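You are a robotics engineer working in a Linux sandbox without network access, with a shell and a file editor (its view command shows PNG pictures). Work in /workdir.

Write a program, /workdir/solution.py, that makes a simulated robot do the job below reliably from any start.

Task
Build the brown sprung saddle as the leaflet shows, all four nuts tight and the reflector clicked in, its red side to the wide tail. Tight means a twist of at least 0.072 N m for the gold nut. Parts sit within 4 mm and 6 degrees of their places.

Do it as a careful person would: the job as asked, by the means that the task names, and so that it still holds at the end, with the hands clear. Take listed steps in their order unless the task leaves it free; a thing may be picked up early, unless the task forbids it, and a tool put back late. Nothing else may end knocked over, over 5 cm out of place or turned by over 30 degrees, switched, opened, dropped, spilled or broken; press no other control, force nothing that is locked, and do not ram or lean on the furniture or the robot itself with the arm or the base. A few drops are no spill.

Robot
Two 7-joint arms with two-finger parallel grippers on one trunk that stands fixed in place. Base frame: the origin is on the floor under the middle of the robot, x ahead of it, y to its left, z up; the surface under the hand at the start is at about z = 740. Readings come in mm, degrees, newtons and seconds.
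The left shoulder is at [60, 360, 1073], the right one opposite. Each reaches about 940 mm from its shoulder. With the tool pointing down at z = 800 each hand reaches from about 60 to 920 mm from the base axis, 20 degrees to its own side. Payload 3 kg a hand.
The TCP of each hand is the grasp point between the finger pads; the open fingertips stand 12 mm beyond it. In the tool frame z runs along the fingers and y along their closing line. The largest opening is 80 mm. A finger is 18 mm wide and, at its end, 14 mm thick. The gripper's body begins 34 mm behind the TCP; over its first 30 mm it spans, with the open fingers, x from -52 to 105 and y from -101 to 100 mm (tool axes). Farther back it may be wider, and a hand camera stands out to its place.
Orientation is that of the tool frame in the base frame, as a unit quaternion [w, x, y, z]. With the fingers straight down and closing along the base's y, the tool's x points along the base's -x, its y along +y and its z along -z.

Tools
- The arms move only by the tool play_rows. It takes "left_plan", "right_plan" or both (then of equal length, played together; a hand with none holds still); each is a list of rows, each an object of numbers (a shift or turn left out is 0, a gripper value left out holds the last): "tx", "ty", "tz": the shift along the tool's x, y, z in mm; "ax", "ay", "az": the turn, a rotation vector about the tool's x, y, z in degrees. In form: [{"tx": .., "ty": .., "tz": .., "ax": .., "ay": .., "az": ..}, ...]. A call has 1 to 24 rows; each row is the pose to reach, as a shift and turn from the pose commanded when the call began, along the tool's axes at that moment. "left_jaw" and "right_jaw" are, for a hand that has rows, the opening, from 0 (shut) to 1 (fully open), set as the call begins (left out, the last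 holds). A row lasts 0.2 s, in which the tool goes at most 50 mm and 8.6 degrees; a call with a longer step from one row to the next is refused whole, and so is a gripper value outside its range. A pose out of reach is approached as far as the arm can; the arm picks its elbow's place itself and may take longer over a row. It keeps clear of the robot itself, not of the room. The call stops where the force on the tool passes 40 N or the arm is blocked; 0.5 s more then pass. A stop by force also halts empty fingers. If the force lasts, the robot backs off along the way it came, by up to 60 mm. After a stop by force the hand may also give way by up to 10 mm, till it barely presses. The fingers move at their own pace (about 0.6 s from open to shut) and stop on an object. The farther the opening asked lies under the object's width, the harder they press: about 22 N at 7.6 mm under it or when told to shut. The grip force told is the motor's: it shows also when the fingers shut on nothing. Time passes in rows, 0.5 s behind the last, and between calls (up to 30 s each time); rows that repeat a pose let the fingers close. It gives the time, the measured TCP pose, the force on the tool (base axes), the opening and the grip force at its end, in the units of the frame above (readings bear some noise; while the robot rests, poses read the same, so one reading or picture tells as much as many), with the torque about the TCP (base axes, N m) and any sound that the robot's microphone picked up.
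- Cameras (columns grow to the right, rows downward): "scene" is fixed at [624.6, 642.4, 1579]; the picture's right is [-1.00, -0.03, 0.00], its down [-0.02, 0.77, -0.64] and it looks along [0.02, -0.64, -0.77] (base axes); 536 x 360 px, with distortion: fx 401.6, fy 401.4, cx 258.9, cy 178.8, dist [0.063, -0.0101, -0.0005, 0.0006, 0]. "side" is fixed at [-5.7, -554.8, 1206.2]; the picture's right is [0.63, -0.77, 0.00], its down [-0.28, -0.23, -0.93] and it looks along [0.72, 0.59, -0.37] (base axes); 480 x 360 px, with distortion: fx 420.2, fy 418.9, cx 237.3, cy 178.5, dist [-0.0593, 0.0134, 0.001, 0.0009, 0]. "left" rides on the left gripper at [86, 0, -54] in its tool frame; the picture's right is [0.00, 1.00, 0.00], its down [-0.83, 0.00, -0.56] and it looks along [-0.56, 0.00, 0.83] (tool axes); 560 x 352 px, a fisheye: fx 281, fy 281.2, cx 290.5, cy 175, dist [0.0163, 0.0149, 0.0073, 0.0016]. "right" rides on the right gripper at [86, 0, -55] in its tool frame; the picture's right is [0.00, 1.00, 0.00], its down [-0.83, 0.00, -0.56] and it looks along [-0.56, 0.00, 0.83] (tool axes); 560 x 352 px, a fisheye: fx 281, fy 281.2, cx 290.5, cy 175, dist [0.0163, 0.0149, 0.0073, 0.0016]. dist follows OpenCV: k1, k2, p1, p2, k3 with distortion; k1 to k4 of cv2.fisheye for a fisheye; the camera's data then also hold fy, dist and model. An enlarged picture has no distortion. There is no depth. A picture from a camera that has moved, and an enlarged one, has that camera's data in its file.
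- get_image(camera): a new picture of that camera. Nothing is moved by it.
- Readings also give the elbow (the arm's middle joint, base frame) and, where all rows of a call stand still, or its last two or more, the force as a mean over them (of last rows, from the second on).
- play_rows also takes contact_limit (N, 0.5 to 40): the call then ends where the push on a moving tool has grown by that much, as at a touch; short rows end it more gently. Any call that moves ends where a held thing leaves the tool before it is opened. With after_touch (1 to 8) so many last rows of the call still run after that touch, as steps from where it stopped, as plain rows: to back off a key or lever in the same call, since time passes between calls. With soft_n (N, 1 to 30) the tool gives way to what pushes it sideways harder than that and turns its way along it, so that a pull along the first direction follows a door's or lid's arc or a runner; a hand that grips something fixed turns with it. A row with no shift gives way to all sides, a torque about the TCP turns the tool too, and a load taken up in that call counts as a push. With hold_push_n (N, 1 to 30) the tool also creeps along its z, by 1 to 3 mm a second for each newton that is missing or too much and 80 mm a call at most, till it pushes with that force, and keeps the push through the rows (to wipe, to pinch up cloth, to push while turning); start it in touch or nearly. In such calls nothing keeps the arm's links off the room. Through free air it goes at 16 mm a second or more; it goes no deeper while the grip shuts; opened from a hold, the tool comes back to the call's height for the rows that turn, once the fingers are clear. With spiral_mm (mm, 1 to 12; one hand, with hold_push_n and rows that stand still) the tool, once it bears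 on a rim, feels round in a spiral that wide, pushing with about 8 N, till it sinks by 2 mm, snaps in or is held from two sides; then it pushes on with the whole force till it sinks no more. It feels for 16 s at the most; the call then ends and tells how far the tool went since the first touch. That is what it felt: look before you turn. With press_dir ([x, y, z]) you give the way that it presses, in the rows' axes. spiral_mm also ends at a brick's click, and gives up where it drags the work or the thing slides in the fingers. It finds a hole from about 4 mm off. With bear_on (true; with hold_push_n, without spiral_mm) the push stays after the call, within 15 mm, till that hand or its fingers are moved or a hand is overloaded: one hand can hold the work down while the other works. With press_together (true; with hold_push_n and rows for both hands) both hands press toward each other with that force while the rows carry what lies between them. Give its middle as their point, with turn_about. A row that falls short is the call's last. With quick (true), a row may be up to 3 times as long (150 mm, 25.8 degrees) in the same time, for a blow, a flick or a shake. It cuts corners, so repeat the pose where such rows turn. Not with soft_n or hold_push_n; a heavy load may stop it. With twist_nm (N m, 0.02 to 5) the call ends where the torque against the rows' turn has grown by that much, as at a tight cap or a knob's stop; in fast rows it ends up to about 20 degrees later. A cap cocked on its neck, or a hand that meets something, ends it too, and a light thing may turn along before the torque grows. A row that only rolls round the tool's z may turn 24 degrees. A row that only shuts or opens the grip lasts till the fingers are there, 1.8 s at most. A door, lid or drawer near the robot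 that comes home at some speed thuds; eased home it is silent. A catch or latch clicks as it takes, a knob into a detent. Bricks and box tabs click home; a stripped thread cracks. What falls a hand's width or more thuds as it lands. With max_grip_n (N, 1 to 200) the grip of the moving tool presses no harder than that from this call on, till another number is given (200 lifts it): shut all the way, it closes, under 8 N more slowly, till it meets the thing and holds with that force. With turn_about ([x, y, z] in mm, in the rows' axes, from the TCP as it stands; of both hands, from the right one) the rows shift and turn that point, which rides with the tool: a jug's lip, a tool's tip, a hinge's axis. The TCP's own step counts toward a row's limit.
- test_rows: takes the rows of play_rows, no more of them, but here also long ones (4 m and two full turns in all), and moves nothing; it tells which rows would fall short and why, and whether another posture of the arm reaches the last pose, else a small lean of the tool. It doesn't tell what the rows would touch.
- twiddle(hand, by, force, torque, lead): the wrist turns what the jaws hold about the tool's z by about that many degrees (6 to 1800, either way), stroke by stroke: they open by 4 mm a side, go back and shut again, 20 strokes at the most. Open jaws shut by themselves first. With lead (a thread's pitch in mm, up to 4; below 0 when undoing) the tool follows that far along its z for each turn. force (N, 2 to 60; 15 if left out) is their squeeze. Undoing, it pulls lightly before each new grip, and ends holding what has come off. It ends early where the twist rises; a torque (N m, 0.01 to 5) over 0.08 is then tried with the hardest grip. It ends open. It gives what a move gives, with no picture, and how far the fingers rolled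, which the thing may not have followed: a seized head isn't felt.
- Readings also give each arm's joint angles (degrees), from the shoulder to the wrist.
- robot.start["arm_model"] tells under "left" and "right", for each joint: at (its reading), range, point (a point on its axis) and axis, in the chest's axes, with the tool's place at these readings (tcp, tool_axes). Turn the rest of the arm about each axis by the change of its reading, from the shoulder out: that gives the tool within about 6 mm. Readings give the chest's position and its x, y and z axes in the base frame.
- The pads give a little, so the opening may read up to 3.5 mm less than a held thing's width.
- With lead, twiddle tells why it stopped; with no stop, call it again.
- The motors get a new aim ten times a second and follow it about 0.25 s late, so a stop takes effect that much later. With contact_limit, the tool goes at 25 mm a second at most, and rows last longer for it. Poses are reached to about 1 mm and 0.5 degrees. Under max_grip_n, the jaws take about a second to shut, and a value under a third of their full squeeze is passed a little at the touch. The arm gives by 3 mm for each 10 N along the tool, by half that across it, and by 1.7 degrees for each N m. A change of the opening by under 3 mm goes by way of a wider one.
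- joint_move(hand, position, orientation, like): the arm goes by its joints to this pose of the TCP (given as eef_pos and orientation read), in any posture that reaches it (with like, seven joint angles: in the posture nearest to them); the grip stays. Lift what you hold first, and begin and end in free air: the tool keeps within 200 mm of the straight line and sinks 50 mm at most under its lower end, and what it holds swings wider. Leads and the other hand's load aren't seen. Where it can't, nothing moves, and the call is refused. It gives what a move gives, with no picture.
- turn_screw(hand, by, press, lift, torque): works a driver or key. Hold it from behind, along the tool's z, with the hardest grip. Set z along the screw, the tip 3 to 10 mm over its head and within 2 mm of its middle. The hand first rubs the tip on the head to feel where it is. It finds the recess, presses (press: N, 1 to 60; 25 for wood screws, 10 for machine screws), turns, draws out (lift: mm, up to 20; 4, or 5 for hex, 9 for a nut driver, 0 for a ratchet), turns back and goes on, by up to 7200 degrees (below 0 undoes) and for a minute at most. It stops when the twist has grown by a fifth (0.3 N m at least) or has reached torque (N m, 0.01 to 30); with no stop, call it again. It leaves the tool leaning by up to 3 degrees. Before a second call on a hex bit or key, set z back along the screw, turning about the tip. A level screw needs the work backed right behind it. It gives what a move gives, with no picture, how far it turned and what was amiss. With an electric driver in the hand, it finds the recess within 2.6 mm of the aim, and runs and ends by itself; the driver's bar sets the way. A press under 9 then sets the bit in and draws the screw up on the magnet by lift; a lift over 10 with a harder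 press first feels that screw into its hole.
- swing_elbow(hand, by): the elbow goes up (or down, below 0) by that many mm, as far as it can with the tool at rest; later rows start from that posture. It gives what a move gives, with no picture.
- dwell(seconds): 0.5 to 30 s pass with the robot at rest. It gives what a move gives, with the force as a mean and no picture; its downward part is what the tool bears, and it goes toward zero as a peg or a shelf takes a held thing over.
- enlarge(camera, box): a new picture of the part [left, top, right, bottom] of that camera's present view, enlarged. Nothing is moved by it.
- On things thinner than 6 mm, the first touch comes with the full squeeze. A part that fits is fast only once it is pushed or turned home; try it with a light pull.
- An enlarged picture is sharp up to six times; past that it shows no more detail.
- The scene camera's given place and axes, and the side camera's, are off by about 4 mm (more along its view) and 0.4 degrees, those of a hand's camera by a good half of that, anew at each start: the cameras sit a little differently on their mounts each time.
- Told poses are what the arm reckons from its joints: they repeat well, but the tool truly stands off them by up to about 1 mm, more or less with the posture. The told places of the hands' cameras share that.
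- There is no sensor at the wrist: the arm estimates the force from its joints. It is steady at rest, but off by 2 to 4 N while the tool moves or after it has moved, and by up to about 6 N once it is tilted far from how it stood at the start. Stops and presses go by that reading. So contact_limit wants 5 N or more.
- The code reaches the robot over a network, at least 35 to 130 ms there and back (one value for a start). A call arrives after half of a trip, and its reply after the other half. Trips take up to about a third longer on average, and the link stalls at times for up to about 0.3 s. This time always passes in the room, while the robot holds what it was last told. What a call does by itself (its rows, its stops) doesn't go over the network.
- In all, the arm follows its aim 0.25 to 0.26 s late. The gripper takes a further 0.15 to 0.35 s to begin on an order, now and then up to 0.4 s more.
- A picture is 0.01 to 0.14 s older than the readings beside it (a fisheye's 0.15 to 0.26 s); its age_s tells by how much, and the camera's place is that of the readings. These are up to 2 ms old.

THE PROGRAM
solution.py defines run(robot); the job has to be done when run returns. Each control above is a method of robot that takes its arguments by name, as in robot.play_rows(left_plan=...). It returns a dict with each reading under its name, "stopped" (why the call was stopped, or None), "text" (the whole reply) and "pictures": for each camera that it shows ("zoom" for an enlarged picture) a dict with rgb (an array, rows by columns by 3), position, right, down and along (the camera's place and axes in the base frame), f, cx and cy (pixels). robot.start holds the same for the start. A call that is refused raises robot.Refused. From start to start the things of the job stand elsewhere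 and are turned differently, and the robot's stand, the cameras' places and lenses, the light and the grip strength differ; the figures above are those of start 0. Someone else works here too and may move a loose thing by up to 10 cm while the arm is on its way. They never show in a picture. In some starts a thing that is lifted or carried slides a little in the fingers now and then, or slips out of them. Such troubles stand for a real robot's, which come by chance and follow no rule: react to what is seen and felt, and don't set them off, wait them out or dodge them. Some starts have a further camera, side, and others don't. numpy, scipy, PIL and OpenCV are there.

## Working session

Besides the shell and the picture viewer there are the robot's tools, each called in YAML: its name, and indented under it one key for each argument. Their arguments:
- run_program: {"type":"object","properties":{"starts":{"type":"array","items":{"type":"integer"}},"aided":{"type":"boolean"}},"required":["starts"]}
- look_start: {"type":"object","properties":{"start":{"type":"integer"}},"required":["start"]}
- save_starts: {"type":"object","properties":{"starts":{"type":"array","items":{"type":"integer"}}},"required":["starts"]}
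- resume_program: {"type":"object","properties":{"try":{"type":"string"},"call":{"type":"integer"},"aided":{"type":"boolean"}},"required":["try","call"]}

Start 0 reads:
time: 0.0
left_eef_pos: [536.4, 203.4, 1133.1]
left_orientation: [0.0, -0.001, 1.0, -0.001]
left_contact_force: [0.0, 0.0, 0.0]
left_torque: [0.0, 0.0, 0.0]
left_gripper_width: 79.9
left_grip_force: 0.0
left_joint angles: [11.9, -10.3, 5.9, 121.0, 1.2, 69.2, 17.3]
left_elbow: [82.0, 346.9, 1399.0]
right_eef_pos: [555.9, -249.8, 1062.4]
right_orientation: [0.002, 0.0, 1.0, 0.001]
right_contact_force: [0.0, 0.0, 0.0]
right_torque: [0.0, 0.0, 0.0]
right_gripper_width: 79.9
right_grip_force: 0.1
right_joint angles: [6.7, -6.3, 5.6, 127.2, 0.7, 58.9, 12.0]
right_elbow: [105.9, -346.0, 1396.1]
chest position: [-0.1, 0.1, 1073.2]
chest axes: [[1.0, 0.0004, 0.0], [-0.0004, 1.0, 0.0], [0.0, 0.0, 1.0]]
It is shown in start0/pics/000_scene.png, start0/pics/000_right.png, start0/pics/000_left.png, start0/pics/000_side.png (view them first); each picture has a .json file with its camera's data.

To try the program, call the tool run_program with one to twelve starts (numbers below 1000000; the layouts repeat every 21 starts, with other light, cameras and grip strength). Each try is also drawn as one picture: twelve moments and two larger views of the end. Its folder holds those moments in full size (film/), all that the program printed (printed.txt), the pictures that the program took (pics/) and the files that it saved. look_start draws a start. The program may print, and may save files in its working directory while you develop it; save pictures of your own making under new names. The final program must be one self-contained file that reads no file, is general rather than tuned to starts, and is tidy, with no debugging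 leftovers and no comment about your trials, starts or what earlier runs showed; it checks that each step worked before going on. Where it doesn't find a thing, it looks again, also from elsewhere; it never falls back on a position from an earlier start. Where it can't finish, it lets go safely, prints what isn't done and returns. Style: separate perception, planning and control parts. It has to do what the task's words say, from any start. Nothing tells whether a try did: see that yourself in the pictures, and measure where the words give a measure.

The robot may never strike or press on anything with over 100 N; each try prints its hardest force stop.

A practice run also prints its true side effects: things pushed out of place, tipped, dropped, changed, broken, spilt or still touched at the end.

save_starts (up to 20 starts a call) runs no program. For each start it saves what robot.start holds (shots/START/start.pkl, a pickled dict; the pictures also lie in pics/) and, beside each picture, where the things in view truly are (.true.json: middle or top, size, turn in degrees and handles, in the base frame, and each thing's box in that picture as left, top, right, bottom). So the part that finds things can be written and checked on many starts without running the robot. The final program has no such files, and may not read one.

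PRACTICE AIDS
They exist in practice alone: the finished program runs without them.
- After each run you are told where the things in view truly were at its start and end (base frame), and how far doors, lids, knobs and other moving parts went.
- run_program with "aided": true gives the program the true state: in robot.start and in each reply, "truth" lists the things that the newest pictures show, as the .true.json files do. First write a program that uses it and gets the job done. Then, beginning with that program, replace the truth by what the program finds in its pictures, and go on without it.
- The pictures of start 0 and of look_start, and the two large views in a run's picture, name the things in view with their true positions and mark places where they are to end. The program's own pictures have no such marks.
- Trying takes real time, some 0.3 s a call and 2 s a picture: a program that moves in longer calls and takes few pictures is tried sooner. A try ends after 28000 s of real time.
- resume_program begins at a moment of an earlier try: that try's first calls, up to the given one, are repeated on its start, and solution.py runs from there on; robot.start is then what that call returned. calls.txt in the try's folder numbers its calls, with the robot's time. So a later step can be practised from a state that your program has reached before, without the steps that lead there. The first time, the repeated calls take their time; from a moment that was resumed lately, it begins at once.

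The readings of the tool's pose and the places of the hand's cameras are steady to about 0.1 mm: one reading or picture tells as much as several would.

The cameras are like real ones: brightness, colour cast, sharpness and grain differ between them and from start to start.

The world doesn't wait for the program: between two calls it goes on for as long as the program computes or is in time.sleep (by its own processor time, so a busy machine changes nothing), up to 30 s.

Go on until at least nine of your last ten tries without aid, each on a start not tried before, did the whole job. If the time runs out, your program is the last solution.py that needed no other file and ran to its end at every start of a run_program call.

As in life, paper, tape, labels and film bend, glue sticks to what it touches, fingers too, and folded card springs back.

```bash
cd /workdir; ls -laR . | head -60; nproc; free -g; python3 -c "import cv2, numpy, scipy; print(cv2.__version__, numpy.__version__, scipy.__version__)"
```

```text
.:
total 16
drwxr-xr-x  4 agent agent 4096 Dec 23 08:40 .
drwxr-xr-x 22 root  root  4096 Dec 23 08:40 ..
drwxr-xr-x  2 agent agent 4096 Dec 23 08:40 pics
drwxr-xr-x  3 agent agent 4096 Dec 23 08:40 start0

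./pics:
total 8
drwxr-xr-x 2 agent agent 4096 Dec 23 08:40 .
drwxr-xr-x 4 agent agent 4096 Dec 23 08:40 ..

./start0:
total 12
drwxr-xr-x 3 agent agent 4096 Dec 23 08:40 .
drwxr-xr-x 4 agent agent 4096 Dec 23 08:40 ..
drwxr-xr-x 2 agent agent 4096 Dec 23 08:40 pics

./start0/pics:
total 1156
drwxr-xr-x 2 agent agent   4096 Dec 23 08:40 .
drwxr-xr-x 3 agent agent   4096 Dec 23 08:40 ..
-rw-r--r-- 1 agent agent    270 Jan  1  1970 000_left.json
-rw-r--r-- 1 agent agent 268943 Jan  1  1970 000_left.png
-rw-r--r-- 1 agent agent    264 Jan  1  1970 000_right.json
-rw-r--r-- 1 agent agent 308465 Jan  1  1970 000_right.png
-rw-r--r-- 1 agent agent    275 Jan  1  1970 000_scene.json
-rw-r--r-- 1 agent agent 319957 Jan  1  1970 000_scene.png
-rw-r--r-- 1 agent agent    270 Jan  1  1970 000_side.json
-rw-r--r-- 1 agent agent 250245 Jan  1  1970 000_side.png
2
               total        used        free      shared  buff/cache   available
Mem:               3           0           3           0           0           3
Swap:              0           0           0
4.12.0 2.3.5 1.16.1
```

View /workdir/start0/pics/000_scene.png

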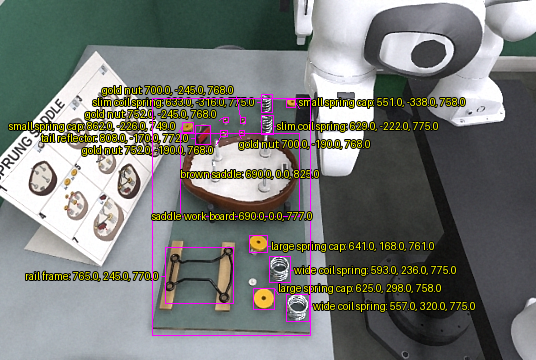

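View /workdir/start0/pics/000_right.png

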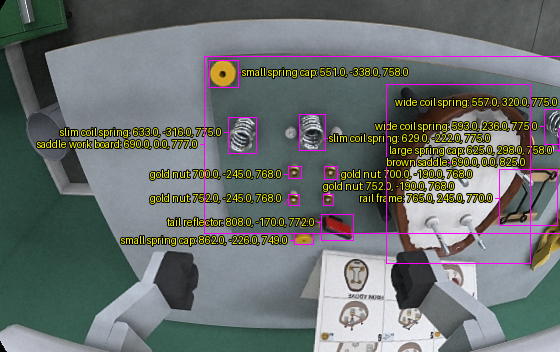

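View /workdir/start0/pics/000_left.png

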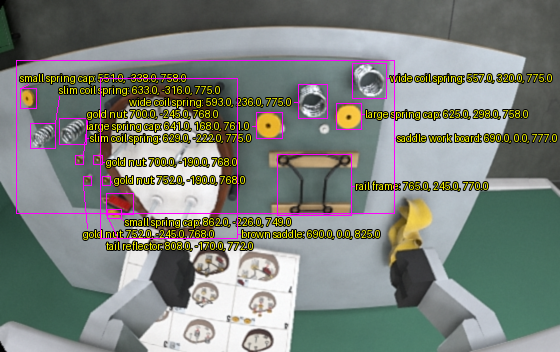

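View /workdir/start0/pics/000_side.png

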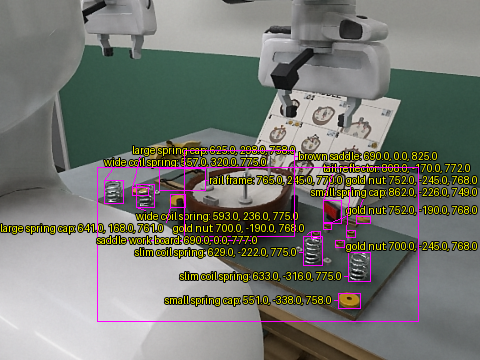

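save_starts:
  starts: [0,1,2,3,4,5,6,7,8,9,10,11,12,13,14,15,16,17,18,19]

```text
shots/0: start.pkl, pics/000_scene.true.json, pics/000_right.true.json, pics/000_left.true.json, pics/000_side.true.json
shots/1: start.pkl, pics/000_scene.true.json, pics/000_right.true.json, pics/000_left.true.json, pics/000_side.true.json
shots/2: start.pkl, pics/000_scene.true.json, pics/000_right.true.json, pics/000_left.true.json, pics/000_side.true.json
shots/3: start.pkl, pics/000_scene.true.json, pics/000_right.true.json, pics/000_left.true.json, pics/000_side.true.json
shots/4: start.pkl, pics/000_scene.true.json, pics/000_right.true.json, pics/000_left.true.json, pics/000_side.true.json
shots/5: start.pkl, pics/000_scene.true.json, pics/000_right.true.json, pics/000_left.true.json, pics/000_side.true.json
shots/6: start.pkl, pics/000_scene.true.json, pics/000_right.true.json, pics/000_left.true.json, pics/000_side.true.json
shots/7: start.pkl, pics/000_scene.true.json, pics/000_right.true.json, pics/000_left.true.json, pics/000_side.true.json
shots/8: start.pkl, pics/000_scene.true.json, pics/000_right.true.json, pics/000_left.true.json, pics/000_side.true.json
shots/9: start.pkl, pics/000_scene.true.json, pics/000_right.true.json, pics/000_left.true.json, pics/000_side.true.json
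shots/10: start.pkl, pics/000_scene.true.json, pics/000_right.true.json, pics/000_left.true.json, pics/000_side.true.json
shots/11: start.pkl, pics/000_scene.true.json, pics/000_right.true.json, pics/000_left.true.json, pics/000_side.true.json
shots/12: start.pkl, pics/000_scene.true.json, pics/000_right.true.json, pics/000_left.true.json, pics/000_side.true.json
shots/13: start.pkl, pics/000_scene.true.json, pics/000_right.true.json, pics/000_left.true.json, pics/000_side.true.json
shots/14: start.pkl, pics/000_scene.true.json, pics/000_right.true.json, pics/000_left.true.json, pics/000_side.true.json
shots/15: start.pkl, pics/000_scene.true.json, pics/000_right.true.json, pics/000_left.true.json, pics/000_side.true.json
shots/16: start.pkl, pics/000_scene.true.json, pics/000_right.true.json, pics/000_left.true.json, pics/000_side.true.json
shots/17: start.pkl, pics/000_scene.true.json, pics/000_right.true.json, pics/000_left.true.json, pics/000_side.true.json
shots/18: start.pkl, pics/000_scene.true.json, pics/000_right.true.json, pics/000_left.true.json, pics/000_side.true.json
shots/19: start.pkl, pics/000_scene.true.json, pics/000_right.true.json, pics/000_left.true.json, pics/000_side.true.json
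```

```bash
cd /workdir; cat start0/pics/*.json; ls -R shots | head -40
```

```text
{"position": [451.1, 203.5, 1187.2], "right": [-0.0006, 1.0, -0.0031], "down": [0.8261, 0.0023, 0.5634], "along": [0.5634, -0.0022, -0.8261], "f": 281.0, "cx": 290.5, "cy": 175.0, "fy": 281.2, "dist": [0.0163, 0.0149, 0.0073, 0.0016], "model": "fisheye", "age_s": 0.211}{"position": [469.2, -249.7, 1117.0], "right": [0.0003, 1.0, -0.0005], "down": [0.825, -0.0, 0.565], "along": [0.565, -0.0006, -0.825], "f": 281.0, "cx": 290.5, "cy": 175.0, "fy": 281.2, "dist": [0.0163, 0.0149, 0.0073, 0.0016], "model": "fisheye", "age_s": 0.198}{"position": [624.6, 642.4, 1579.0], "right": [-0.9997, -0.0253, 0.0], "down": [-0.0195, 0.7687, -0.6393], "along": [0.0162, -0.6391, -0.7689], "f": 401.6, "cx": 258.9, "cy": 178.8, "fy": 401.4, "dist": [0.063, -0.0101, -0.0005, 0.0006, 0], "model": "radial", "age_s": 0.068}{"position": [-5.7, -554.8, 1206.2], "right": [0.6336, -0.7737, 0.0], "down": [-0.2832, -0.2319, -0.9306], "along": [0.72, 0.5896, -0.366], "f": 420.2, "cx": 237.3, "cy": 178.5, "fy": 418.9, "dist": [-0.0593, 0.0134, 0.001, 0.0009, 0], "model": "radial", "age_s": 0.069}shots:
0
1
10
11
12
13
14
15
16
17
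18
19
2
3
4
5
6
7
8
9

shots/0:
pics
start.pkl

shots/0/pics:
000_left.json
000_left.png
000_left.true.json
000_right.json
000_right.png
000_right.true.json
000_scene.json
000_scene.png
000_scene.true.json
000_side.json
000_side.png
000_side.true.json
```

```bash
cd /workdir; cat shots/0/pics/000_scene.true.json; echo; python3 -c "
import pickle
d=pickle.load(open('shots/0/start.pkl','rb'))
for k,v in d.items():
    if k=='pictures':
        for c,p in v.items():
            print(c,{kk:(vv.shape if kk=='rgb' else vv) for kk,vv in p.items()})
    else: print(k,repr(v))
"
```

```text
{"time_s": 0.0, "things": [{"name": "wide coil spring", "centre": [593.0, 236.0, 775.0], "size": [43.0, 43.0, 46.0], "yaw": -177.0, "tilt": 0, "foot_top_z": [752.0, 798.0], "box": [269, 256, 290, 282]}, {"name": "large spring cap", "centre": [641.0, 168.0, 761.0], "size": [43.0, 41.0, 12.0], "yaw": -73.0, "tilt": 15, "foot_top_z": [748.0, 774.0], "box": [249, 235, 267, 252]}, {"name": "wide coil spring", "centre": [557.0, 320.0, 775.0], "size": [43.0, 43.0, 46.0], "yaw": -168.0, "tilt": 0, "foot_top_z": [752.0, 798.0], "box": [286, 294, 309, 321]}, {"name": "large spring cap", "centre": [625.0, 298.0, 758.0], "size": [43.0, 41.0, 12.0], "yaw": 167.0, "tilt": 0, "foot_top_z": [752.0, 764.0], "box": [253, 288, 274, 309]}, {"name": "slim coil spring", "centre": [633.0, -316.0, 775.0], "size": [34.0, 34.0, 46.0], "yaw": 6.0, "tilt": 0, "foot_top_z": [752.0, 798.0], "box": [261, 94, 272, 112]}, {"name": "small spring cap", "centre": [862.0, -226.0, 749.0], "size": [34.0, 33.0, 12.0], "yaw": -54.0, "tilt": 20, "foot_top_z": [735.0, 762.0], "box": [182, 122, 193, 132]}, {"name": "slim coil spring", "centre": [629.0, -222.0, 775.0], "size": [34.0, 34.0, 46.0], "yaw": 28.0, "tilt": 0, "foot_top_z":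 [752.0, 798.0], "box": [261, 115, 273, 134]}, {"name": "small spring cap", "centre": [551.0, -338.0, 758.0], "size": [34.0, 33.0, 12.0], "yaw": 81.0, "tilt": 0, "foot_top_z": [752.0, 764.0], "box": [286, 99, 295, 107]}, {"name": "rail frame", "centre": [765.0, 245.0, 770.0], "size": [133.0, 145.0, 22.0], "yaw": -90.0, "tilt": 0, "foot_top_z": [759.0, 781.0], "box": [165, 247, 233, 303]}, {"name": "gold nut", "centre": [700.0, -190.0, 768.0], "size": [17.0, 17.0, 8.0], "yaw": -90.0, "tilt": 0, "foot_top_z": [764.0, 772.0], "box": [239, 130, 244, 135]}, {"name": "gold nut", "centre": [700.0, -245.0, 768.0], "size": [17.0, 17.0, 8.0], "yaw": -73.0, "tilt": 0, "foot_top_z": [764.0, 772.0], "box": [240, 117, 245, 123]}, {"name": "gold nut", "centre": [752.0, -190.0, 768.0], "size": [17.0, 17.0, 8.0], "yaw": -56.0, "tilt": 0, "foot_top_z": [764.0, 772.0], "box": [220, 130, 227, 136]}, {"name": "gold nut", "centre": [752.0, -245.0, 768.0], "size": [17.0, 17.0, 8.0], "yaw": -39.0, "tilt": 0, "foot_top_z": [764.0, 772.0], "box": [223, 117, 228, 122]}, {"name": "tail reflector", "centre": [808.0, -170.0, 772.0], "size": [56.0, 11.0, 40.0], "yaw": -119.0, "tilt": 0, "foot_top_z": [752.0, 792.0], "box": [195, 125, 210, 144]}, {"name": "brown saddle", "centre": [690.0, 0.0, 825.0], "size": [229.0, 286.0, 145.0], "yaw": -90.0, "tilt": 0, "foot_top_z": [752.0, 897.0], "box": [180, 133, 299, 216]}, {"name": "saddle work board", "centre": [690.0, 0.0, 777.0], "size": [720.0, 320.0, 74.0], "yaw": -90.0, "tilt": 0, "foot_top_z": [740.0, 814.0], "box": [152, 98, 310, 335]}]}
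stopped None
text 'time: 0.0\nleft_eef_pos: [536.4, 203.4, 1133.1]\nleft_orientation: [0.0, -0.001, 1.0, -0.001]\nleft_contact_force: [0.0, 0.0, 0.0]\nleft_torque: [0.0, 0.0, 0.0]\nleft_gripper_width: 79.9\nleft_grip_force: 0.0\nleft_joint angles: [11.9, -10.3, 5.9, 121.0, 1.2, 69.2, 17.3]\nleft_elbow: [82.0, 346.9, 1399.0]\nright_eef_pos: [555.9, -249.8, 1062.4]\nright_orientation: [0.002, 0.0, 1.0, 0.001]\nright_contact_force: [0.0, 0.0, 0.0]\nright_torque: [0.0, 0.0, 0.0]\nright_gripper_width: 79.9\nright_grip_force: 0.1\nright_joint angles: [6.7, -6.3, 5.6, 127.2, 0.7, 58.9, 12.0]\nright_elbow: [105.9, -346.0, 1396.1]\nchest position: [-0.1, 0.1, 1073.2]\nchest axes: [[1.0, 0.0004, 0.0], [-0.0004, 1.0, 0.0], [0.0, 0.0, 1.0]]'
time 0.0
left_eef_pos [536.4, 203.4, 1133.1]
left_orientation [0.0, -0.001, 1.0, -0.001]
left_contact_force [0.0, 0.0, 0.0]
left_torque [0.0, 0.0, 0.0]
left_gripper_width 79.9
left_grip_force 0.0
left_joint angles [11.9, -10.3, 5.9, 121.0, 1.2, 69.2, 17.3]
left_elbow [82.0, 346.9, 1399.0]
right_eef_pos [555.9, -249.8, 1062.4]
right_orientation [0.002, 0.0, 1.0, 0.001]
right_contact_force [0.0, 0.0, 0.0]
right_torque [0.0, 0.0, 0.0]
right_gripper_width 79.9
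right_grip_force 0.1
right_joint angles [6.7, -6.3, 5.6, 127.2, 0.7, 58.9, 12.0]
right_elbow [105.9, -346.0, 1396.1]
chest position [-0.1, 0.1, 1073.2]
chest axes [[1.0, 0.0004, 0.0], [-0.0004, 1.0, 0.0], [0.0, 0.0, 1.0]]
scene {'position': array([ 624.6,  642.4, 1579. ]), 'right': array([-0.9997, -0.0253,  0.    ]), 'down': array([-0.0195,  0.7687, -0.6393]), 'along': array([ 0.0162, -0.6391, -0.7689]), 'f': 401.6, 'cx': 258.9, 'cy': 178.8, 'fy': 401.4, 'dist': array([ 0.063 , -0.0101, -0.0005,  0.0006,  0.    ]), 'model': 'radial', 'age_s': 0.068, 'rgb': (360, 536, 3)}
right {'position': array([ 469.2, -249.7, 1117. ]), 'right': array([ 3.e-04,  1.e+00, -5.e-04]), 'down': array([ 0.825, -0.   ,  0.565]), 'along': array([ 5.65e-01, -6.00e-04, -8.25e-01]), 'f': 281.0, 'cx': 290.5, 'cy': 175.0, 'fy': 281.2, 'dist': array([0.0163, 0.0149, 0.0073, 0.0016]), 'model': 'fisheye', 'age_s': 0.198, 'rgb': (352, 560, 3)}
left {'position': array([ 451.1,  203.5, 1187.2]), 'right': array([-6.0e-04,  1.0e+00, -3.1e-03]), 'down': array([0.8261, 0.0023, 0.5634]), 'along': array([ 0.5634, -0.0022, -0.8261]), 'f': 281.0, 'cx': 290.5, 'cy': 175.0, 'fy': 281.2, 'dist': array([0.0163, 0.0149, 0.0073, 0.0016]), 'model': 'fisheye', 'age_s': 0.211, 'rgb': (352, 560, 3)}
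side {'position': array([  -5.7, -554.8, 1206.2]), 'right': array([ 0.6336, -0.7737,  0.    ]), 'down': array([-0.2832, -0.2319, -0.9306]), 'along': array([ 0.72  ,  0.5896, -0.366 ]), 'f': 420.2, 'cx': 237.3, 'cy': 178.5, 'fy': 418.9, 'dist': array([-0.0593,  0.0134,  0.001 ,  0.0009,  0.    ]), 'model': 'radial', 'age_s': 0.069, 'rgb': (360, 480, 3)}
arm_model {'left': {'at': [11.93, -10.29, 5.88, 120.96, 1.18, 69.21, 17.33], 'range': [[-164.0, 164.0], [-99.0, 99.0], [-164.0, 164.0], [6.0, 174.0], [-164.0, 164.0], [-33.0, 179.0], [-209.0, 119.0]], 'point': [[60.0, 360.0, 0.0], [60.0, 360.0, 0.0], [4.8, 371.7, 310.9], [82.0, 346.7, 325.6], [452.3, 229.6, 266.8], [452.3, 229.6, 266.8], [536.4, 203.3, 160.0]], 'axis': [[0.0, 0.0, -1.0], [0.2067, 0.9784, 0.0], [0.1748, -0.0369, -0.9839], [0.3041, 0.9525, 0.0183], [-0.8929, 0.2783, 0.3538], [0.2972, 0.9548, -0.0009], [-0.0009, 0.0012, 1.0]], 'slides': [False, False, False, False, False, False, False], 'tcp': [536.5, 203.2, 60.0], 'tool_axes': [[-1.0, -0.0006, -0.0009], [-0.0006, 1.0, -0.0012], [0.0009, -0.0012, -1.0]]}, 'right': {'at': [6.74, -6.3, 5.62, 127.25, 0.74, 58.87, 11.98], 'range': [[-164.0, 164.0], [-99.0, 99.0], [-164.0, 164.0], [6.0, 174.0], [-164.0, 164.0], [-33.0, 179.0], [-209.0, 119.0]], 'point': [[60.0, -360.0, 0.0], [60.0, -360.0, 0.0], [25.6, -364.1, 314.1], [105.7, -346.5, 323.1], [469.1, -268.4, 196.2], [469.1, -268.4, 196.2], [555.4, -250.1, 89.5]], 'axis': [[0.0, 0.0, 1.0], [-0.1174, 0.9931, 0.0], [-0.109, -0.0129, 0.994], [-0.2135, 0.9769, -0.0108], [0.8388, 0.1777, -0.5146], [-0.207, 0.9783, 0.0004], [0.0026, 0.0009, -1.0]], 'slides': [False, False, False, False, False, False, False], 'tcp': [555.7, -250.0, -10.5], 'tool_axes': [[-1.0, 0.0006, -0.0026], [0.0006, 1.0, 0.0009], [0.0026, 0.0009, -1.0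]]}}
```

```bash
cd /workdir; mkdir -p view; python3 -c "
import pickle, cv2, numpy as np
for cam in ['scene','left','right']:
    ims=[]
    for s in range(12):
        d=pickle.load(open(f'shots/{s}/start.pkl','rb'))
        im=cv2.resize(d['pictures'][cam]['rgb'],(536,360))[:,:,::-1].copy()
        cv2.putText(im,str(s),(5,25),0,0.8,(0,255,255),2)
        ims.append(im)
    cv2.imwrite(f'view/all_{cam}.png',np.vstack([np.hstack(ims[i*3:i*3+3]) for i in range(4)]))
"
```

```text
(no output)
```

View /workdir/view/all_scene.png

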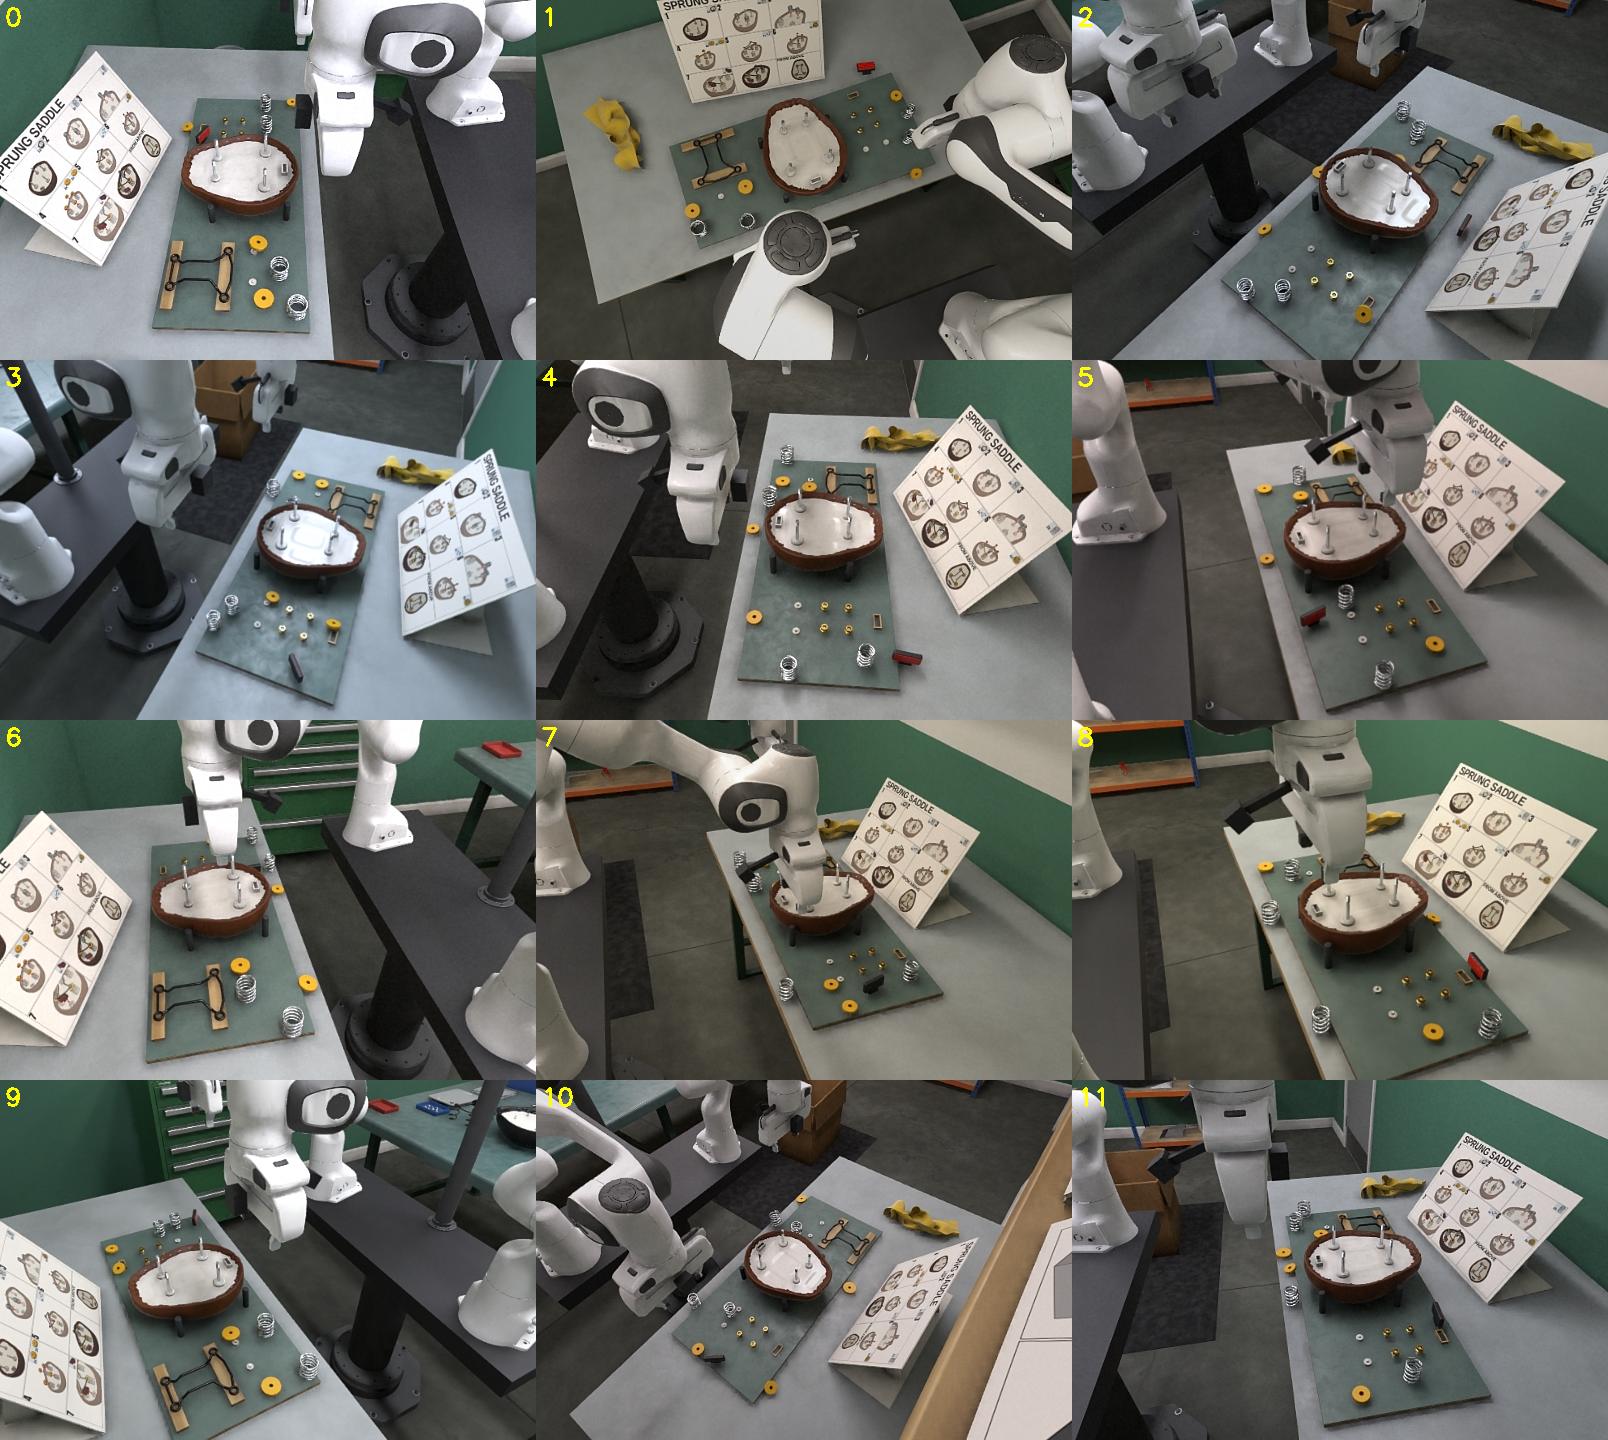

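```bash
cd /workdir; python3 -c "
import json,glob,pickle
for s in range(20):
    T={}
    print('---',s)
    d=pickle.load(open(f'shots/{s}/start.pkl','rb'))
    print(d['left_eef_pos'],d['right_eef_pos'],d['chest position'],d['chest axes'][0],list(d['pictures']), d['pictures']['scene']['position'])
    t=json.load(open(f'shots/{s}/pics/000_scene.true.json'))
    for x in t['things']:
        if 'nut' in x['name'] and s>2: continue
        print('  ',x['name'],x['centre'],x['yaw'],x['tilt'],x['size'] if s<3 else '')
" | head -230
```

```text
--- 0
[536.4, 203.4, 1133.1] [555.9, -249.8, 1062.4] [-0.1, 0.1, 1073.2] [1.0, 0.0004, 0.0] ['scene', 'right', 'left', 'side'] [ 624.6  642.4 1579. ]
   wide coil spring [593.0, 236.0, 775.0] -177.0 0 [43.0, 43.0, 46.0]
   large spring cap [641.0, 168.0, 761.0] -73.0 15 [43.0, 41.0, 12.0]
   wide coil spring [557.0, 320.0, 775.0] -168.0 0 [43.0, 43.0, 46.0]
   large spring cap [625.0, 298.0, 758.0] 167.0 0 [43.0, 41.0, 12.0]
   slim coil spring [633.0, -316.0, 775.0] 6.0 0 [34.0, 34.0, 46.0]
   small spring cap [862.0, -226.0, 749.0] -54.0 20 [34.0, 33.0, 12.0]
   slim coil spring [629.0, -222.0, 775.0] 28.0 0 [34.0, 34.0, 46.0]
   small spring cap [551.0, -338.0, 758.0] 81.0 0 [34.0, 33.0, 12.0]
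   rail frame [765.0, 245.0, 770.0] -90.0 0 [133.0, 145.0, 22.0]
   gold nut [700.0, -190.0, 768.0] -90.0 0 [17.0, 17.0, 8.0]
   gold nut [700.0, -245.0, 768.0] -73.0 0 [17.0, 17.0, 8.0]
   gold nut [752.0, -190.0, 768.0] -56.0 0 [17.0, 17.0, 8.0]
   gold nut [752.0, -245.0, 768.0] -39.0 0 [17.0, 17.0, 8.0]
   tail reflector [808.0, -170.0, 772.0] -119.0 0 [56.0, 11.0, 40.0]
   brown saddle [690.0, 0.0, 825.0] -90.0 0 [229.0, 286.0, 145.0]
   saddle work board [690.0, 0.0, 777.0] -90.0 0 [720.0, 320.0, 74.0]
--- 1
[334.1, 32.8, 1133.5] [468.0, -363.5, 1081.5] [0.1, 0.1, 1073.1] [1.0, 0.0, 0.0] ['scene', 'right', 'left', 'side'] [ 291.2   49.9 1821. ]
   wide coil spring [501.0, 110.0, 775.0] -124.0 0 [43.0, 43.0, 46.0]
   large spring cap [600.0, 85.0, 764.0] -90.0 0 [43.0, 41.0, 12.0]
   wide coil spring [528.0, 240.0, 775.0] -173.0 0 [43.0, 43.0, 46.0]
   large spring cap [586.0, 246.0, 758.0] -178.0 0 [43.0, 41.0, 12.0]
   slim coil spring [577.0, -413.0, 775.0] 37.0 0 [34.0, 34.0, 46.0]
   small spring cap [473.0, -392.0, 753.0] 57.0 49 [34.0, 33.0, 12.0]
   slim coil spring [652.0, -445.0, 775.0] -134.0 0 [34.0, 34.0, 46.0]
   small spring cap [717.0, -437.0, 758.0] 111.0 0 [34.0, 33.0, 12.0]
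   rail frame [715.0, 145.0, 770.0] -90.0 0 [133.0, 145.0, 22.0]
   gold nut [650.0, -290.0, 768.0] -90.0 0 [17.0, 17.0, 8.0]
   gold nut [650.0, -345.0, 768.0] -73.0 0 [17.0, 17.0, 8.0]
   gold nut [702.0, -290.0, 768.0] -56.0 0 [17.0, 17.0, 8.0]
   gold nut [702.0, -345.0, 768.0] -39.0 0 [17.0, 17.0, 8.0]
   tail reflector [843.0, -394.0, 745.0] -103.0 90 [56.0, 11.0, 40.0]
   brown saddle [640.0, -100.0, 825.0] -90.0 0 [229.0, 286.0, 145.0]
--- 2
[590.8, 107.8, 1054.1] [454.5, -297.9, 1121.7] [0.0, 0.1, 1073.1] [1.0, 0.0004, 0.0] ['scene', 'right', 'left', 'side'] [ 961.2 -573.7 1539.6]
   wide coil spring [643.0, 246.0, 775.0] -105.0 0 [43.0, 43.0, 46.0]
   large spring cap [655.0, 116.0, 761.0] 80.0 15 [43.0, 41.0, 12.0]
   wide coil spring [563.0, 296.0, 775.0] -111.0 0 [43.0, 43.0, 46.0]
   large spring cap [506.0, -35.0, 746.0] -2.0 0 [43.0, 41.0, 12.0]
   slim coil spring [666.0, -354.0, 775.0] -89.0 0 [34.0, 34.0, 46.0]
   small spring cap [821.0, -287.0, 763.0] -179.0 36 [34.0, 33.0, 12.0]
   slim coil spring [603.0, -398.0, 775.0] -28.0 0 [34.0, 34.0, 46.0]
   small spring cap [518.0, -259.0, 749.0] 46.0 20 [34.0, 33.0, 12.0]
   rail frame [765.0, 195.0, 770.0] -90.0 0 [133.0, 145.0, 22.0]
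   gold nut [700.0, -240.0, 768.0] -90.0 0 [17.0, 17.0, 8.0]
   gold nut [700.0, -295.0, 768.0] -73.0 0 [17.0, 17.0, 8.0]
   gold nut [752.0, -240.0, 768.0] -56.0 0 [17.0, 17.0, 8.0]
   gold nut [752.0, -295.0, 768.0] -39.0 0 [17.0, 17.0, 8.0]
   tail reflector [888.0, 31.0, 760.0] 93.0 0 [56.0, 11.0, 40.0]
   brown saddle [690.0, -50.0, 825.0] -90.0 0 [229.0, 286.0, 145.0]
   saddle work board [690.0, -50.0, 777.0] -90.0 0 [720.0, 320.0, 74.0]
--- 3
[527.6, 99.8, 1062.8] [508.6, -311.7, 1113.2] [0.1, 0.1, 1073.0] [1.0, 0.0004, 0.0] ['scene', 'right', 'left', 'side'] [ 799.1 -716.1 1550.1]
   wide coil spring [596.0, 111.0, 775.0] 96.0 0 
   large spring cap [566.0, 276.0, 758.0] 77.0 0 
   wide coil spring [508.0, 180.0, 763.0] -161.0 0 
   large spring cap [650.0, 260.0, 758.0] -74.0 0 
   slim coil spring [567.0, -283.0, 775.0] 2.0 0 
   small spring cap [649.0, -218.0, 760.0] -103.0 15 
   slim coil spring [545.0, -337.0, 775.0] 149.0 0 
   small spring cap [808.0, -238.0, 762.0] -62.0 30 
   rail frame [765.0, 195.0, 770.0] -90.0 0 
   tail reflector [757.0, -377.0, 772.0] 131.0 0 
   brown saddle [690.0, -50.0, 825.0] -90.0 0 
   saddle work board [690.0, -50.0, 777.0] -90.0 0 
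--- 4
[589.8, 140.3, 1124.1] [515.4, -338.5, 1084.5] [0.1, -0.0, 1073.0] [1.0, 0.0004, 0.0] ['scene', 'right', 'left', 'side'] [ 669.9 -807.1 1548.2]
   wide coil spring [541.0, 59.0, 775.0] 101.0 0 
   large spring cap [569.0, 142.0, 758.0] -89.0 0 
   wide coil spring [574.0, 256.0, 775.0] -138.0 0 
   large spring cap [649.0, 121.0, 758.0] -73.0 0 
   slim coil spring [783.0, -407.0, 775.0] 178.0 0 
   small spring cap [505.0, -46.0, 746.0] 104.0 0 
   slim coil spring [632.0, -444.0, 775.0] 105.0 0 
   small spring cap [547.0, -325.0, 758.0] 141.0 0 
   rail frame [765.0, 145.0, 770.0] -90.0 0 
   tail reflector [867.0, -399.0, 760.0] -9.0 0 
   brown saddle [690.0, -100.0, 825.0] -90.0 0 
--- 5
[551.4, 263.7, 1052.3] [509.1, -150.8, 1088.0] [0.1, 0.1, 1073.0] [1.0, 0.0, 0.0] ['scene', 'right', 'left', 'side'] [ 274.3 -643.3 1421.4]
   wide coil spring [522.0, 407.0, 775.0] 151.0 0 
   large spring cap [410.0, 386.0, 758.0] -55.0 0 
   wide coil spring [480.0, 209.0, 775.0] -21.0 0 
   large spring cap [500.0, 310.0, 764.0] -90.0 0 
   slim coil spring [493.0, -292.0, 775.0] 36.0 0 
   small spring cap [358.0, 95.0, 746.0] -160.0 0 
   slim coil spring [490.0, -100.0, 775.0] 163.0 0 
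   small spring cap [618.0, -254.0, 758.0] 105.0 0 
   rail frame [615.0, 295.0, 770.0] -90.0 0 
   tail reflector [410.0, -130.0, 772.0] 15.0 0 
   brown saddle [540.0, 50.0, 825.0] -90.0 0 
   saddle work board [540.0, 50.0, 777.0] -90.0 0 
--- 6
[576.3, 113.3, 1078.4] [490.2, -386.3, 1134.9] [0.1, -0.2, 1072.9] [1.0, 0.0004, 0.0] ['scene', 'right', 'left', 'side'] [ 620.1  708.9 1461.8]
   wide coil spring [548.0, 205.0, 775.0] -62.0 0 
   large spring cap [550.0, 135.0, 764.0] -90.0 0 
   wide coil spring [473.0, 296.0, 775.0] 8.0 0 
   large spring cap [413.0, 197.0, 749.0] 145.0 13 
   slim coil spring [407.0, -239.0, 763.0] 104.0 0 
   small spring cap [406.0, -130.0, 746.0] 33.0 0 
   slim coil spring [434.0, -378.0, 775.0] 9.0 0 
   small spring cap [561.0, -387.0, 758.0] 69.0 0 
   rail frame [665.0, 195.0, 770.0] -90.0 0 
   tail reflector [469.0, -197.0, 772.0] 4.0 0 
   brown saddle [590.0, -50.0, 825.0] -90.0 0 
   saddle work board [590.0, -50.0, 777.0] -90.0 0 
--- 7
[661.5, 104.6, 1100.6] [569.7, -360.3, 1033.0] [-0.2, -0.2, 1072.9] [1.0, 0.0004, 0.0] ['scene', 'right', 'left', 'side'] [  321.7 -1098.1  1556.4]
   wide coil spring [602.0, 98.0, 775.0] 76.0 0 
   large spring cap [663.0, 224.0, 758.0] 110.0 0 
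   wide coil spring [593.0, 247.0, 775.0] -27.0 0 
   large spring cap [672.0, 75.0, 758.0] -108.0 0 
   slim coil spring [557.0, -347.0, 763.0] -161.0 0 
   small spring cap [661.0, -364.0, 758.0] 89.0 0 
   slim coil spring [849.0, -394.0, 775.0] -29.0 0 
   small spring cap [674.0, -439.0, 758.0] -77.0 0 
   rail frame [815.0, 145.0, 770.0] -90.0 0 
   tail reflector [746.0, -407.0, 772.0] -166.0 0 
   brown saddle [740.0, -100.0, 825.0] -90.0 0 
   saddle work board [740.0, -100.0, 777.0] -90.0 0 
--- 8
[592.1, 45.5, 1115.7] [449.8, -353.3, 1122.9] [0.1, 0.1, 1073.0] [1.0, 0.0004, 0.0] ['scene', 'right', 'left', 'side'] [ 290.8 -821.6 1409.8]
   wide coil spring [457.0, 18.0, 763.0] 73.0 0 
   large spring cap [600.0, 85.0, 764.0] -90.0 0 
   wide coil spring [554.0, 163.0, 775.0] -176.0 0 
   large spring cap [497.0, 228.0, 758.0] -88.0 0 
   slim coil spring [462.0, -322.0, 763.0] -121.0 0 
   small spring cap [812.0, -122.0, 749.0] -11.0 20 
   slim coil spring [729.0, -439.0, 775.0] 75.0 0 
   small spring cap [636.0, -412.0, 758.0] 169.0 0 
   rail frame [715.0, 145.0, 770.0] -90.0 0 
   tail reflector [793.0, -315.0, 772.0] -94.0 0 
   brown saddle [640.0, -100.0, 825.0] -90.0 0 
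   saddle work board [640.0, -100.0, 777.0] -90.0 0 
--- 9
[622.9, 201.0, 1122.1] [523.9, -300.2, 1122.9] [-0.1, 0.0, 1073.2] [1.0, 0.0, 0.0] ['scene', 'right', 'left', 'side'] [ 879.6  670.6 1506.6]
   wide coil spring [544.0, 280.0, 775.0] 44.0 0 
   large spring cap [634.0, 276.0, 758.0] -131.0 0 
   wide coil spring [571.0, 137.0, 775.0] 42.0 0 
   large spring cap [650.0, 110.0, 758.0] -18.0 2 
   slim coil spring [618.0, -379.0, 775.0] 18.0 0 
   small spring cap [828.0, -245.0, 762.0] 59.0 35 
   slim coil spring [676.0, -360.0, 775.0] 12.0 0 
   small spring cap [827.0, -345.0, 758.0] 34.0 0 
   rail frame [765.0, 195.0, 770.0] -90.0 0 
   tail reflector [558.0, -365.0, 772.0] -116.0 0 
   brown saddle [690.0, -50.0, 825.0] -90.0 0 
--- 10
[511.9, 234.1, 1067.1] [622.8, -297.5, 1029.0] [-0.2, 0.2, 1073.0] [1.0, 0.0004, 0.0] ['scene', 'right', 'left', 'side'] [1047.9 -432.3 1654.2]
   wide coil spring [602.0, 167.0, 775.0] -10.0 0 
   large spring cap [874.0, 87.0, 746.0] -85.0 0 
   wide coil spring [503.0, 168.0, 768.0] 121.0 17 
   large spring cap [514.0, 321.0, 749.0] -85.0 14 
   slim coil spring [630.0, -208.0, 775.0] -40.0 0 
   small spring cap [634.0, -346.0, 758.0] 152.0 0 
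   slim coil spring [513.0, -248.0, 763.0] -164.0 0 
   small spring cap [862.0, -303.0, 749.0] 169.0 20 
   rail frame [765.0, 245.0, 770.0] -90.0 0 
   tail reflector [696.0, -340.0, 772.0] -141.0 0 
   brown saddle [690.0, 0.0, 825.0] -90.0 0 
   saddle work board [690.0, 0.0, 777.0] -90.0 0 
--- 11
[485.7, 165.3, 1097.1] [504.2, -255.2, 1135.9] [0.1, -0.0, 1072.9] [1.0, 0.0004, 0.0] ['scene', 'right', 'left', 'side'] [ 521.3 -709.7 1387.4]
   wide coil spring [642.0, 351.0, 775.0] 83.0 0 
   large spring cap [675.0, 220.0, 758.0] 175.0 0 
   wide coil spring [608.0, 280.0, 775.0] -144.0 0 
   large spring cap [557.0, 163.0, 746.0] -137.0 0 
   slim coil spring [559.0, -34.0, 763.0] 14.0 0 
   small spring cap [568.0, 87.0, 749.0] 90.0 20 
   slim coil spring [765.0, -298.0, 775.0] -8.0 0 
   small spring cap [658.0, -321.0, 758.0] 88.0 0 
   rail frame [815.0, 245.0, 770.0] -90.0 0 
   tail reflector [872.0, -170.0, 772.0] 83.0 0 
   brown saddle [740.0, 0.0, 825.0] -90.0 0 
--- 12
[559.8, 256.6, 1124.6] [580.7, -363.1, 1111.3] [0.1, 0.0, 1073.2] [1.0, 0.0004, 0.0] ['scene', 'right', 'left', 'side'] [  29.4 -612.2 1371.6]
   wide coil spring [409.0, 300.0, 769.0] 1.0 20 
   large spring cap [414.0, 159.0, 749.0] -9.0 14 
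   wide coil spring [572.0, 354.0, 775.0] -151.0 0 
   large spring cap [516.0, 222.0, 758.0] 19.0 0 
   slim coil spring [413.0, -52.0, 763.0] 70.0 0 
   small spring cap [407.0, -282.0, 746.0] 34.0 0 
   slim coil spring [474.0, -286.0, 775.0] -134.0 0 
   small spring cap [552.0, -195.0, 761.0] -171.0 23 
   rail frame [665.0, 245.0, 770.0] -90.0 0 
   tail reflector [737.0, -280.0, 772.0] -104.0 0 
   brown saddle [590.0, 0.0, 825.0] -90.0 0 
--- 13
[471.8, 249.6, 1095.7] [492.4, -173.6, 1065.3] [0.1, -0.0, 1072.9] [1.0, 0.0004, 0.0] ['scene', 'right', 'left', 'side'] [ 954.7 -368.8 1652.1]
   wide coil spring [535.0, 212.0, 775.0] -146.0 0 
   large spring cap [600.0, 235.0, 764.0] -90.0 0 
   wide coil spring [499.0, 349.0, 775.0] -146.0 0 
   large spring cap [576.0, 296.0, 758.0] -169.0 2 
   slim coil spring [664.0, -283.0, 775.0] -136.0 0 
   small spring cap [452.0, -216.0, 746.0] 103.0 0 
   slim coil spring [460.0, 85.0, 763.0] 130.0 0 
   small spring cap [591.0, -288.0, 758.0] -74.0 0 
   rail frame [715.0, 295.0, 770.0] -90.0 0 
   tail reflector [487.0, -111.0, 772.0] 63.0 0 
   brown saddle [640.0, 50.0, 825.0] -90.0 0 
   saddle work board [640.0, 50.0, 777.0] -90.0 0 
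--- 14
[551.7, 224.6, 1094.4] [616.0, -259.0, 1036.9] [0.1, 0.1, 1072.9] [1.0, 0.0004, 0.0] ['scene', 'right', 'left', 'side'] [ 924.9  550.2 1588.9]
   wide coil spring [564.0, 274.0, 775.0] 38.0 0 
   large spring cap [650.0, 235.0, 764.0] -90.0 0 
   wide coil spring [564.0, 345.0, 775.0] 6.0 0 
   large spring cap [651.0, 341.0, 758.0] 151.0 0 
   slim coil spring [655.0, -268.0, 775.0] 163.0 0 
   small spring cap [740.0, -268.0, 758.0] -136.0 0 
   slim coil spring [576.0, -130.0, 775.0] 68.0 0 
   small spring cap [522.0, -286.0, 753.0] -127.0 45 
   rail frame [765.0, 295.0, 770.0] -90.0 0 
   tail reflector [832.0, -241.0, 772.0] -42.0 0 
   brown saddle [690.0, 50.0, 825.0] -90.0 0 
   saddle work board [690.0, 50.0, 777.0] -90.0 0 
--- 15
[566.6, 199.8, 1123.2] [617.2, -270.0, 1136.1] [0.0, 0.2, 1073.0] [1.0, 0.0004, 0.0] ['scene', 'right', 'left', 'side'] [ 499.1 -684.8 1550.9]
   wide coil spring [544.0, 173.0, 775.0] 85.0 0 
   large spring cap [519.0, 337.0, 752.0] -120.0 33 
   wide coil spring [615.0, 328.0, 775.0] -43.0 0 
   large spring cap [639.0, 212.0, 758.0] -47.0 0 
   slim coil spring [867.0, -102.0, 763.0] 83.0 0 
   small spring cap [814.0, -190.0, 762.0] 178.0 35 
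   slim coil spring [894.0, -281.0, 757.0] -83.0 90 
   small spring cap [566.0, -216.0, 758.0] 87.0 0 
   rail frame [765.0, 245.0, 770.0] -90.0 0 
   tail reflector [618.0, -333.0, 772.0] -111.0 0 
   brown saddle [690.0, 0.0, 825.0] -90.0 0 
```

```bash
cd /workdir; python3 -c "
import json,glob,pickle
for s in range(16,20):
    print('---',s)
    d=pickle.load(open(f'shots/{s}/start.pkl','rb'))
    t=json.load(open(f'shots/{s}/pics/000_scene.true.json'))
    for x in t['things']:
        if 'nut' in x['name'] and s>2: continue
        print('  ',x['name'],x['centre'],x['yaw'],x['tilt'])
"
mkdir -p dev
cat > dev/base.py <<'EOF'
import numpy as np, cv2, pickle
from scipy.spatial.transform import Rotation as Rot

def quat_R(q):
    return Rot.from_quat([q[1], q[2], q[3], q[0]]).as_matrix()
def R_quat(R):
    q = Rot.from_matrix(R).as_quat()
    return [float(q[3]), float(q[0]), float(q[1]), float(q[2])]
DOWN = np.array([[-1.,0,0],[0,1,0],[0,0,-1]])
def Rz(d): return Rot.from_euler('z', d, degrees=True).as_matrix()
def Ry(d): return Rot.from_euler('y', d, degrees=True).as_matrix()
def Rx(d): return Rot.from_euler('x', d, degrees=True).as_matrix()

class Arm:
    def __init__(s, robot, hand):
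        s.robot=robot; s.hand=hand
        s.last=robot.start
        s.p=np.array(robot.start[hand+'_eef_pos'],float); s.R=quat_R(robot.start[hand+'_orientation'])
    def sync(s, r):
        s.last=r
        s.p=np.array(r[s.hand+'_eef_pos'],float); s.R=quat_R(r[s.hand+'_orientation'])
    def rows(s,p,R,step=45,astep=8,nmin=1):
        d=s.R.T@(np.array(p,float)-s.p); rv=Rot.from_matrix(s.R.T@R).as_rotvec(degrees=True)
        n=max(nmin,int(np.ceil(np.linalg.norm(d)/step)),int(np.ceil(np.linalg.norm(rv)/astep)))
        return [dict(zip(('tx','ty','tz','ax','ay','az'),map(float,np.r_[d,rv]*(i+1)/n))) for i in range(n)]
    def go(s,p,R=None,jaw=None,step=45,**kw):
        R=s.R if R is None else R
        for _ in range(4):
            rows=s.rows(p,R,step)
            a={s.hand+'_plan':rows[:24]}
            if jaw is not None: a[s.hand+'_jaw']=jaw
            r=s.robot.play_rows(**a,**kw); s.sync(r)
            if len(rows)<=24 or r['stopped']: break
        return r
EOF
cat dev/base.py > solution.py; cat >> solution.py <<'EOF'

def run(robot):
    L=Arm(robot,'left'); Rr=Arm(robot,'right')
    r=Rr.go([500,-350,1100]); print(r['text']); print(r.keys(), list(r['pictures']))
    r=L.go([760,0,1020], DOWN); print(r['text'])
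    r=L.go([800,0,1040], Ry(-10)@DOWN); print(r['text'])
    r=robot.get_image(camera='left'); print(r['text'])
    r=robot.enlarge(camera='left',box=[140,60,420,340]); print(r['text'], {k:(v.shape if k=='rgb' else v) for k,v in r['pictures']['zoom'].items()})
EOF
```

```text
--- 16
   wide coil spring [469.0, 129.0, 775.0] 92.0 0
   large spring cap [485.0, 57.0, 758.0] -99.0 0
   wide coil spring [353.0, 166.0, 768.0] 174.0 17
   large spring cap [429.0, 251.0, 758.0] -145.0 0
   slim coil spring [643.0, -399.0, 775.0] 173.0 0
   small spring cap [404.0, -325.0, 758.0] -35.0 0
   slim coil spring [548.0, -420.0, 775.0] -31.0 0
   small spring cap [425.0, -446.0, 758.0] 133.0 0
   rail frame [615.0, 145.0, 770.0] -90.0 0
   tail reflector [720.0, -340.0, 760.0] 120.0 0
   brown saddle [540.0, -100.0, 825.0] -90.0 0
   saddle work board [540.0, -100.0, 777.0] -90.0 0
--- 17
   wide coil spring [577.0, 129.0, 775.0] 124.0 0
   large spring cap [646.0, 137.0, 760.0] -176.0 9
   wide coil spring [594.0, 235.0, 775.0] -141.0 0
   large spring cap [503.0, 53.0, 746.0] -84.0 0
   slim coil spring [893.0, -392.0, 757.0] 92.0 90
   small spring cap [515.0, -359.0, 748.0] 23.0 17
   slim coil spring [605.0, -253.0, 775.0] -36.0 0
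   small spring cap [510.0, -201.0, 746.0] -106.0 0
   rail frame [765.0, 145.0, 770.0] -90.0 0
   tail reflector [866.0, -309.0, 760.0] -76.0 0
   brown saddle [690.0, -100.0, 825.0] -90.0 0
   saddle work board [690.0, -100.0, 777.0] -90.0 0
--- 18
   wide coil spring [459.0, 234.0, 775.0] -107.0 0
   large spring cap [550.0, 235.0, 764.0] -90.0 0
   wide coil spring [485.0, 381.0, 775.0] -73.0 0
   large spring cap [406.0, 377.0, 746.0] -60.0 0
   slim coil spring [460.0, -104.0, 775.0] -156.0 0
   small spring cap [701.0, -107.0, 758.0] -74.0 0
   slim coil spring [478.0, -284.0, 775.0] -163.0 0
   small spring cap [643.0, -285.0, 758.0] -161.0 0
   rail frame [665.0, 295.0, 770.0] -90.0 0
   tail reflector [414.0, -91.0, 760.0] -97.0 0
   brown saddle [590.0, 50.0, 825.0] -90.0 0
   saddle work board [590.0, 50.0, 777.0] -90.0 0
--- 19
   wide coil spring [413.0, 298.0, 775.0] -56.0 0
   large spring cap [500.0, 285.0, 764.0] -90.0 0
   wide coil spring [496.0, 358.0, 775.0] 58.0 0
   large spring cap [419.0, 438.0, 758.0] 60.0 0
   slim coil spring [540.0, -233.0, 775.0] -5.0 0
   small spring cap [449.0, -241.0, 758.0] 91.0 0
   slim coil spring [727.0, -24.0, 763.0] 92.0 0
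   small spring cap [498.0, -51.0, 758.0] -127.0 0
   rail frame [615.0, 345.0, 770.0] -90.0 0
   tail reflector [685.0, -193.0, 772.0] 93.0 0
   brown saddle [540.0, 100.0, 825.0] -90.0 0
```

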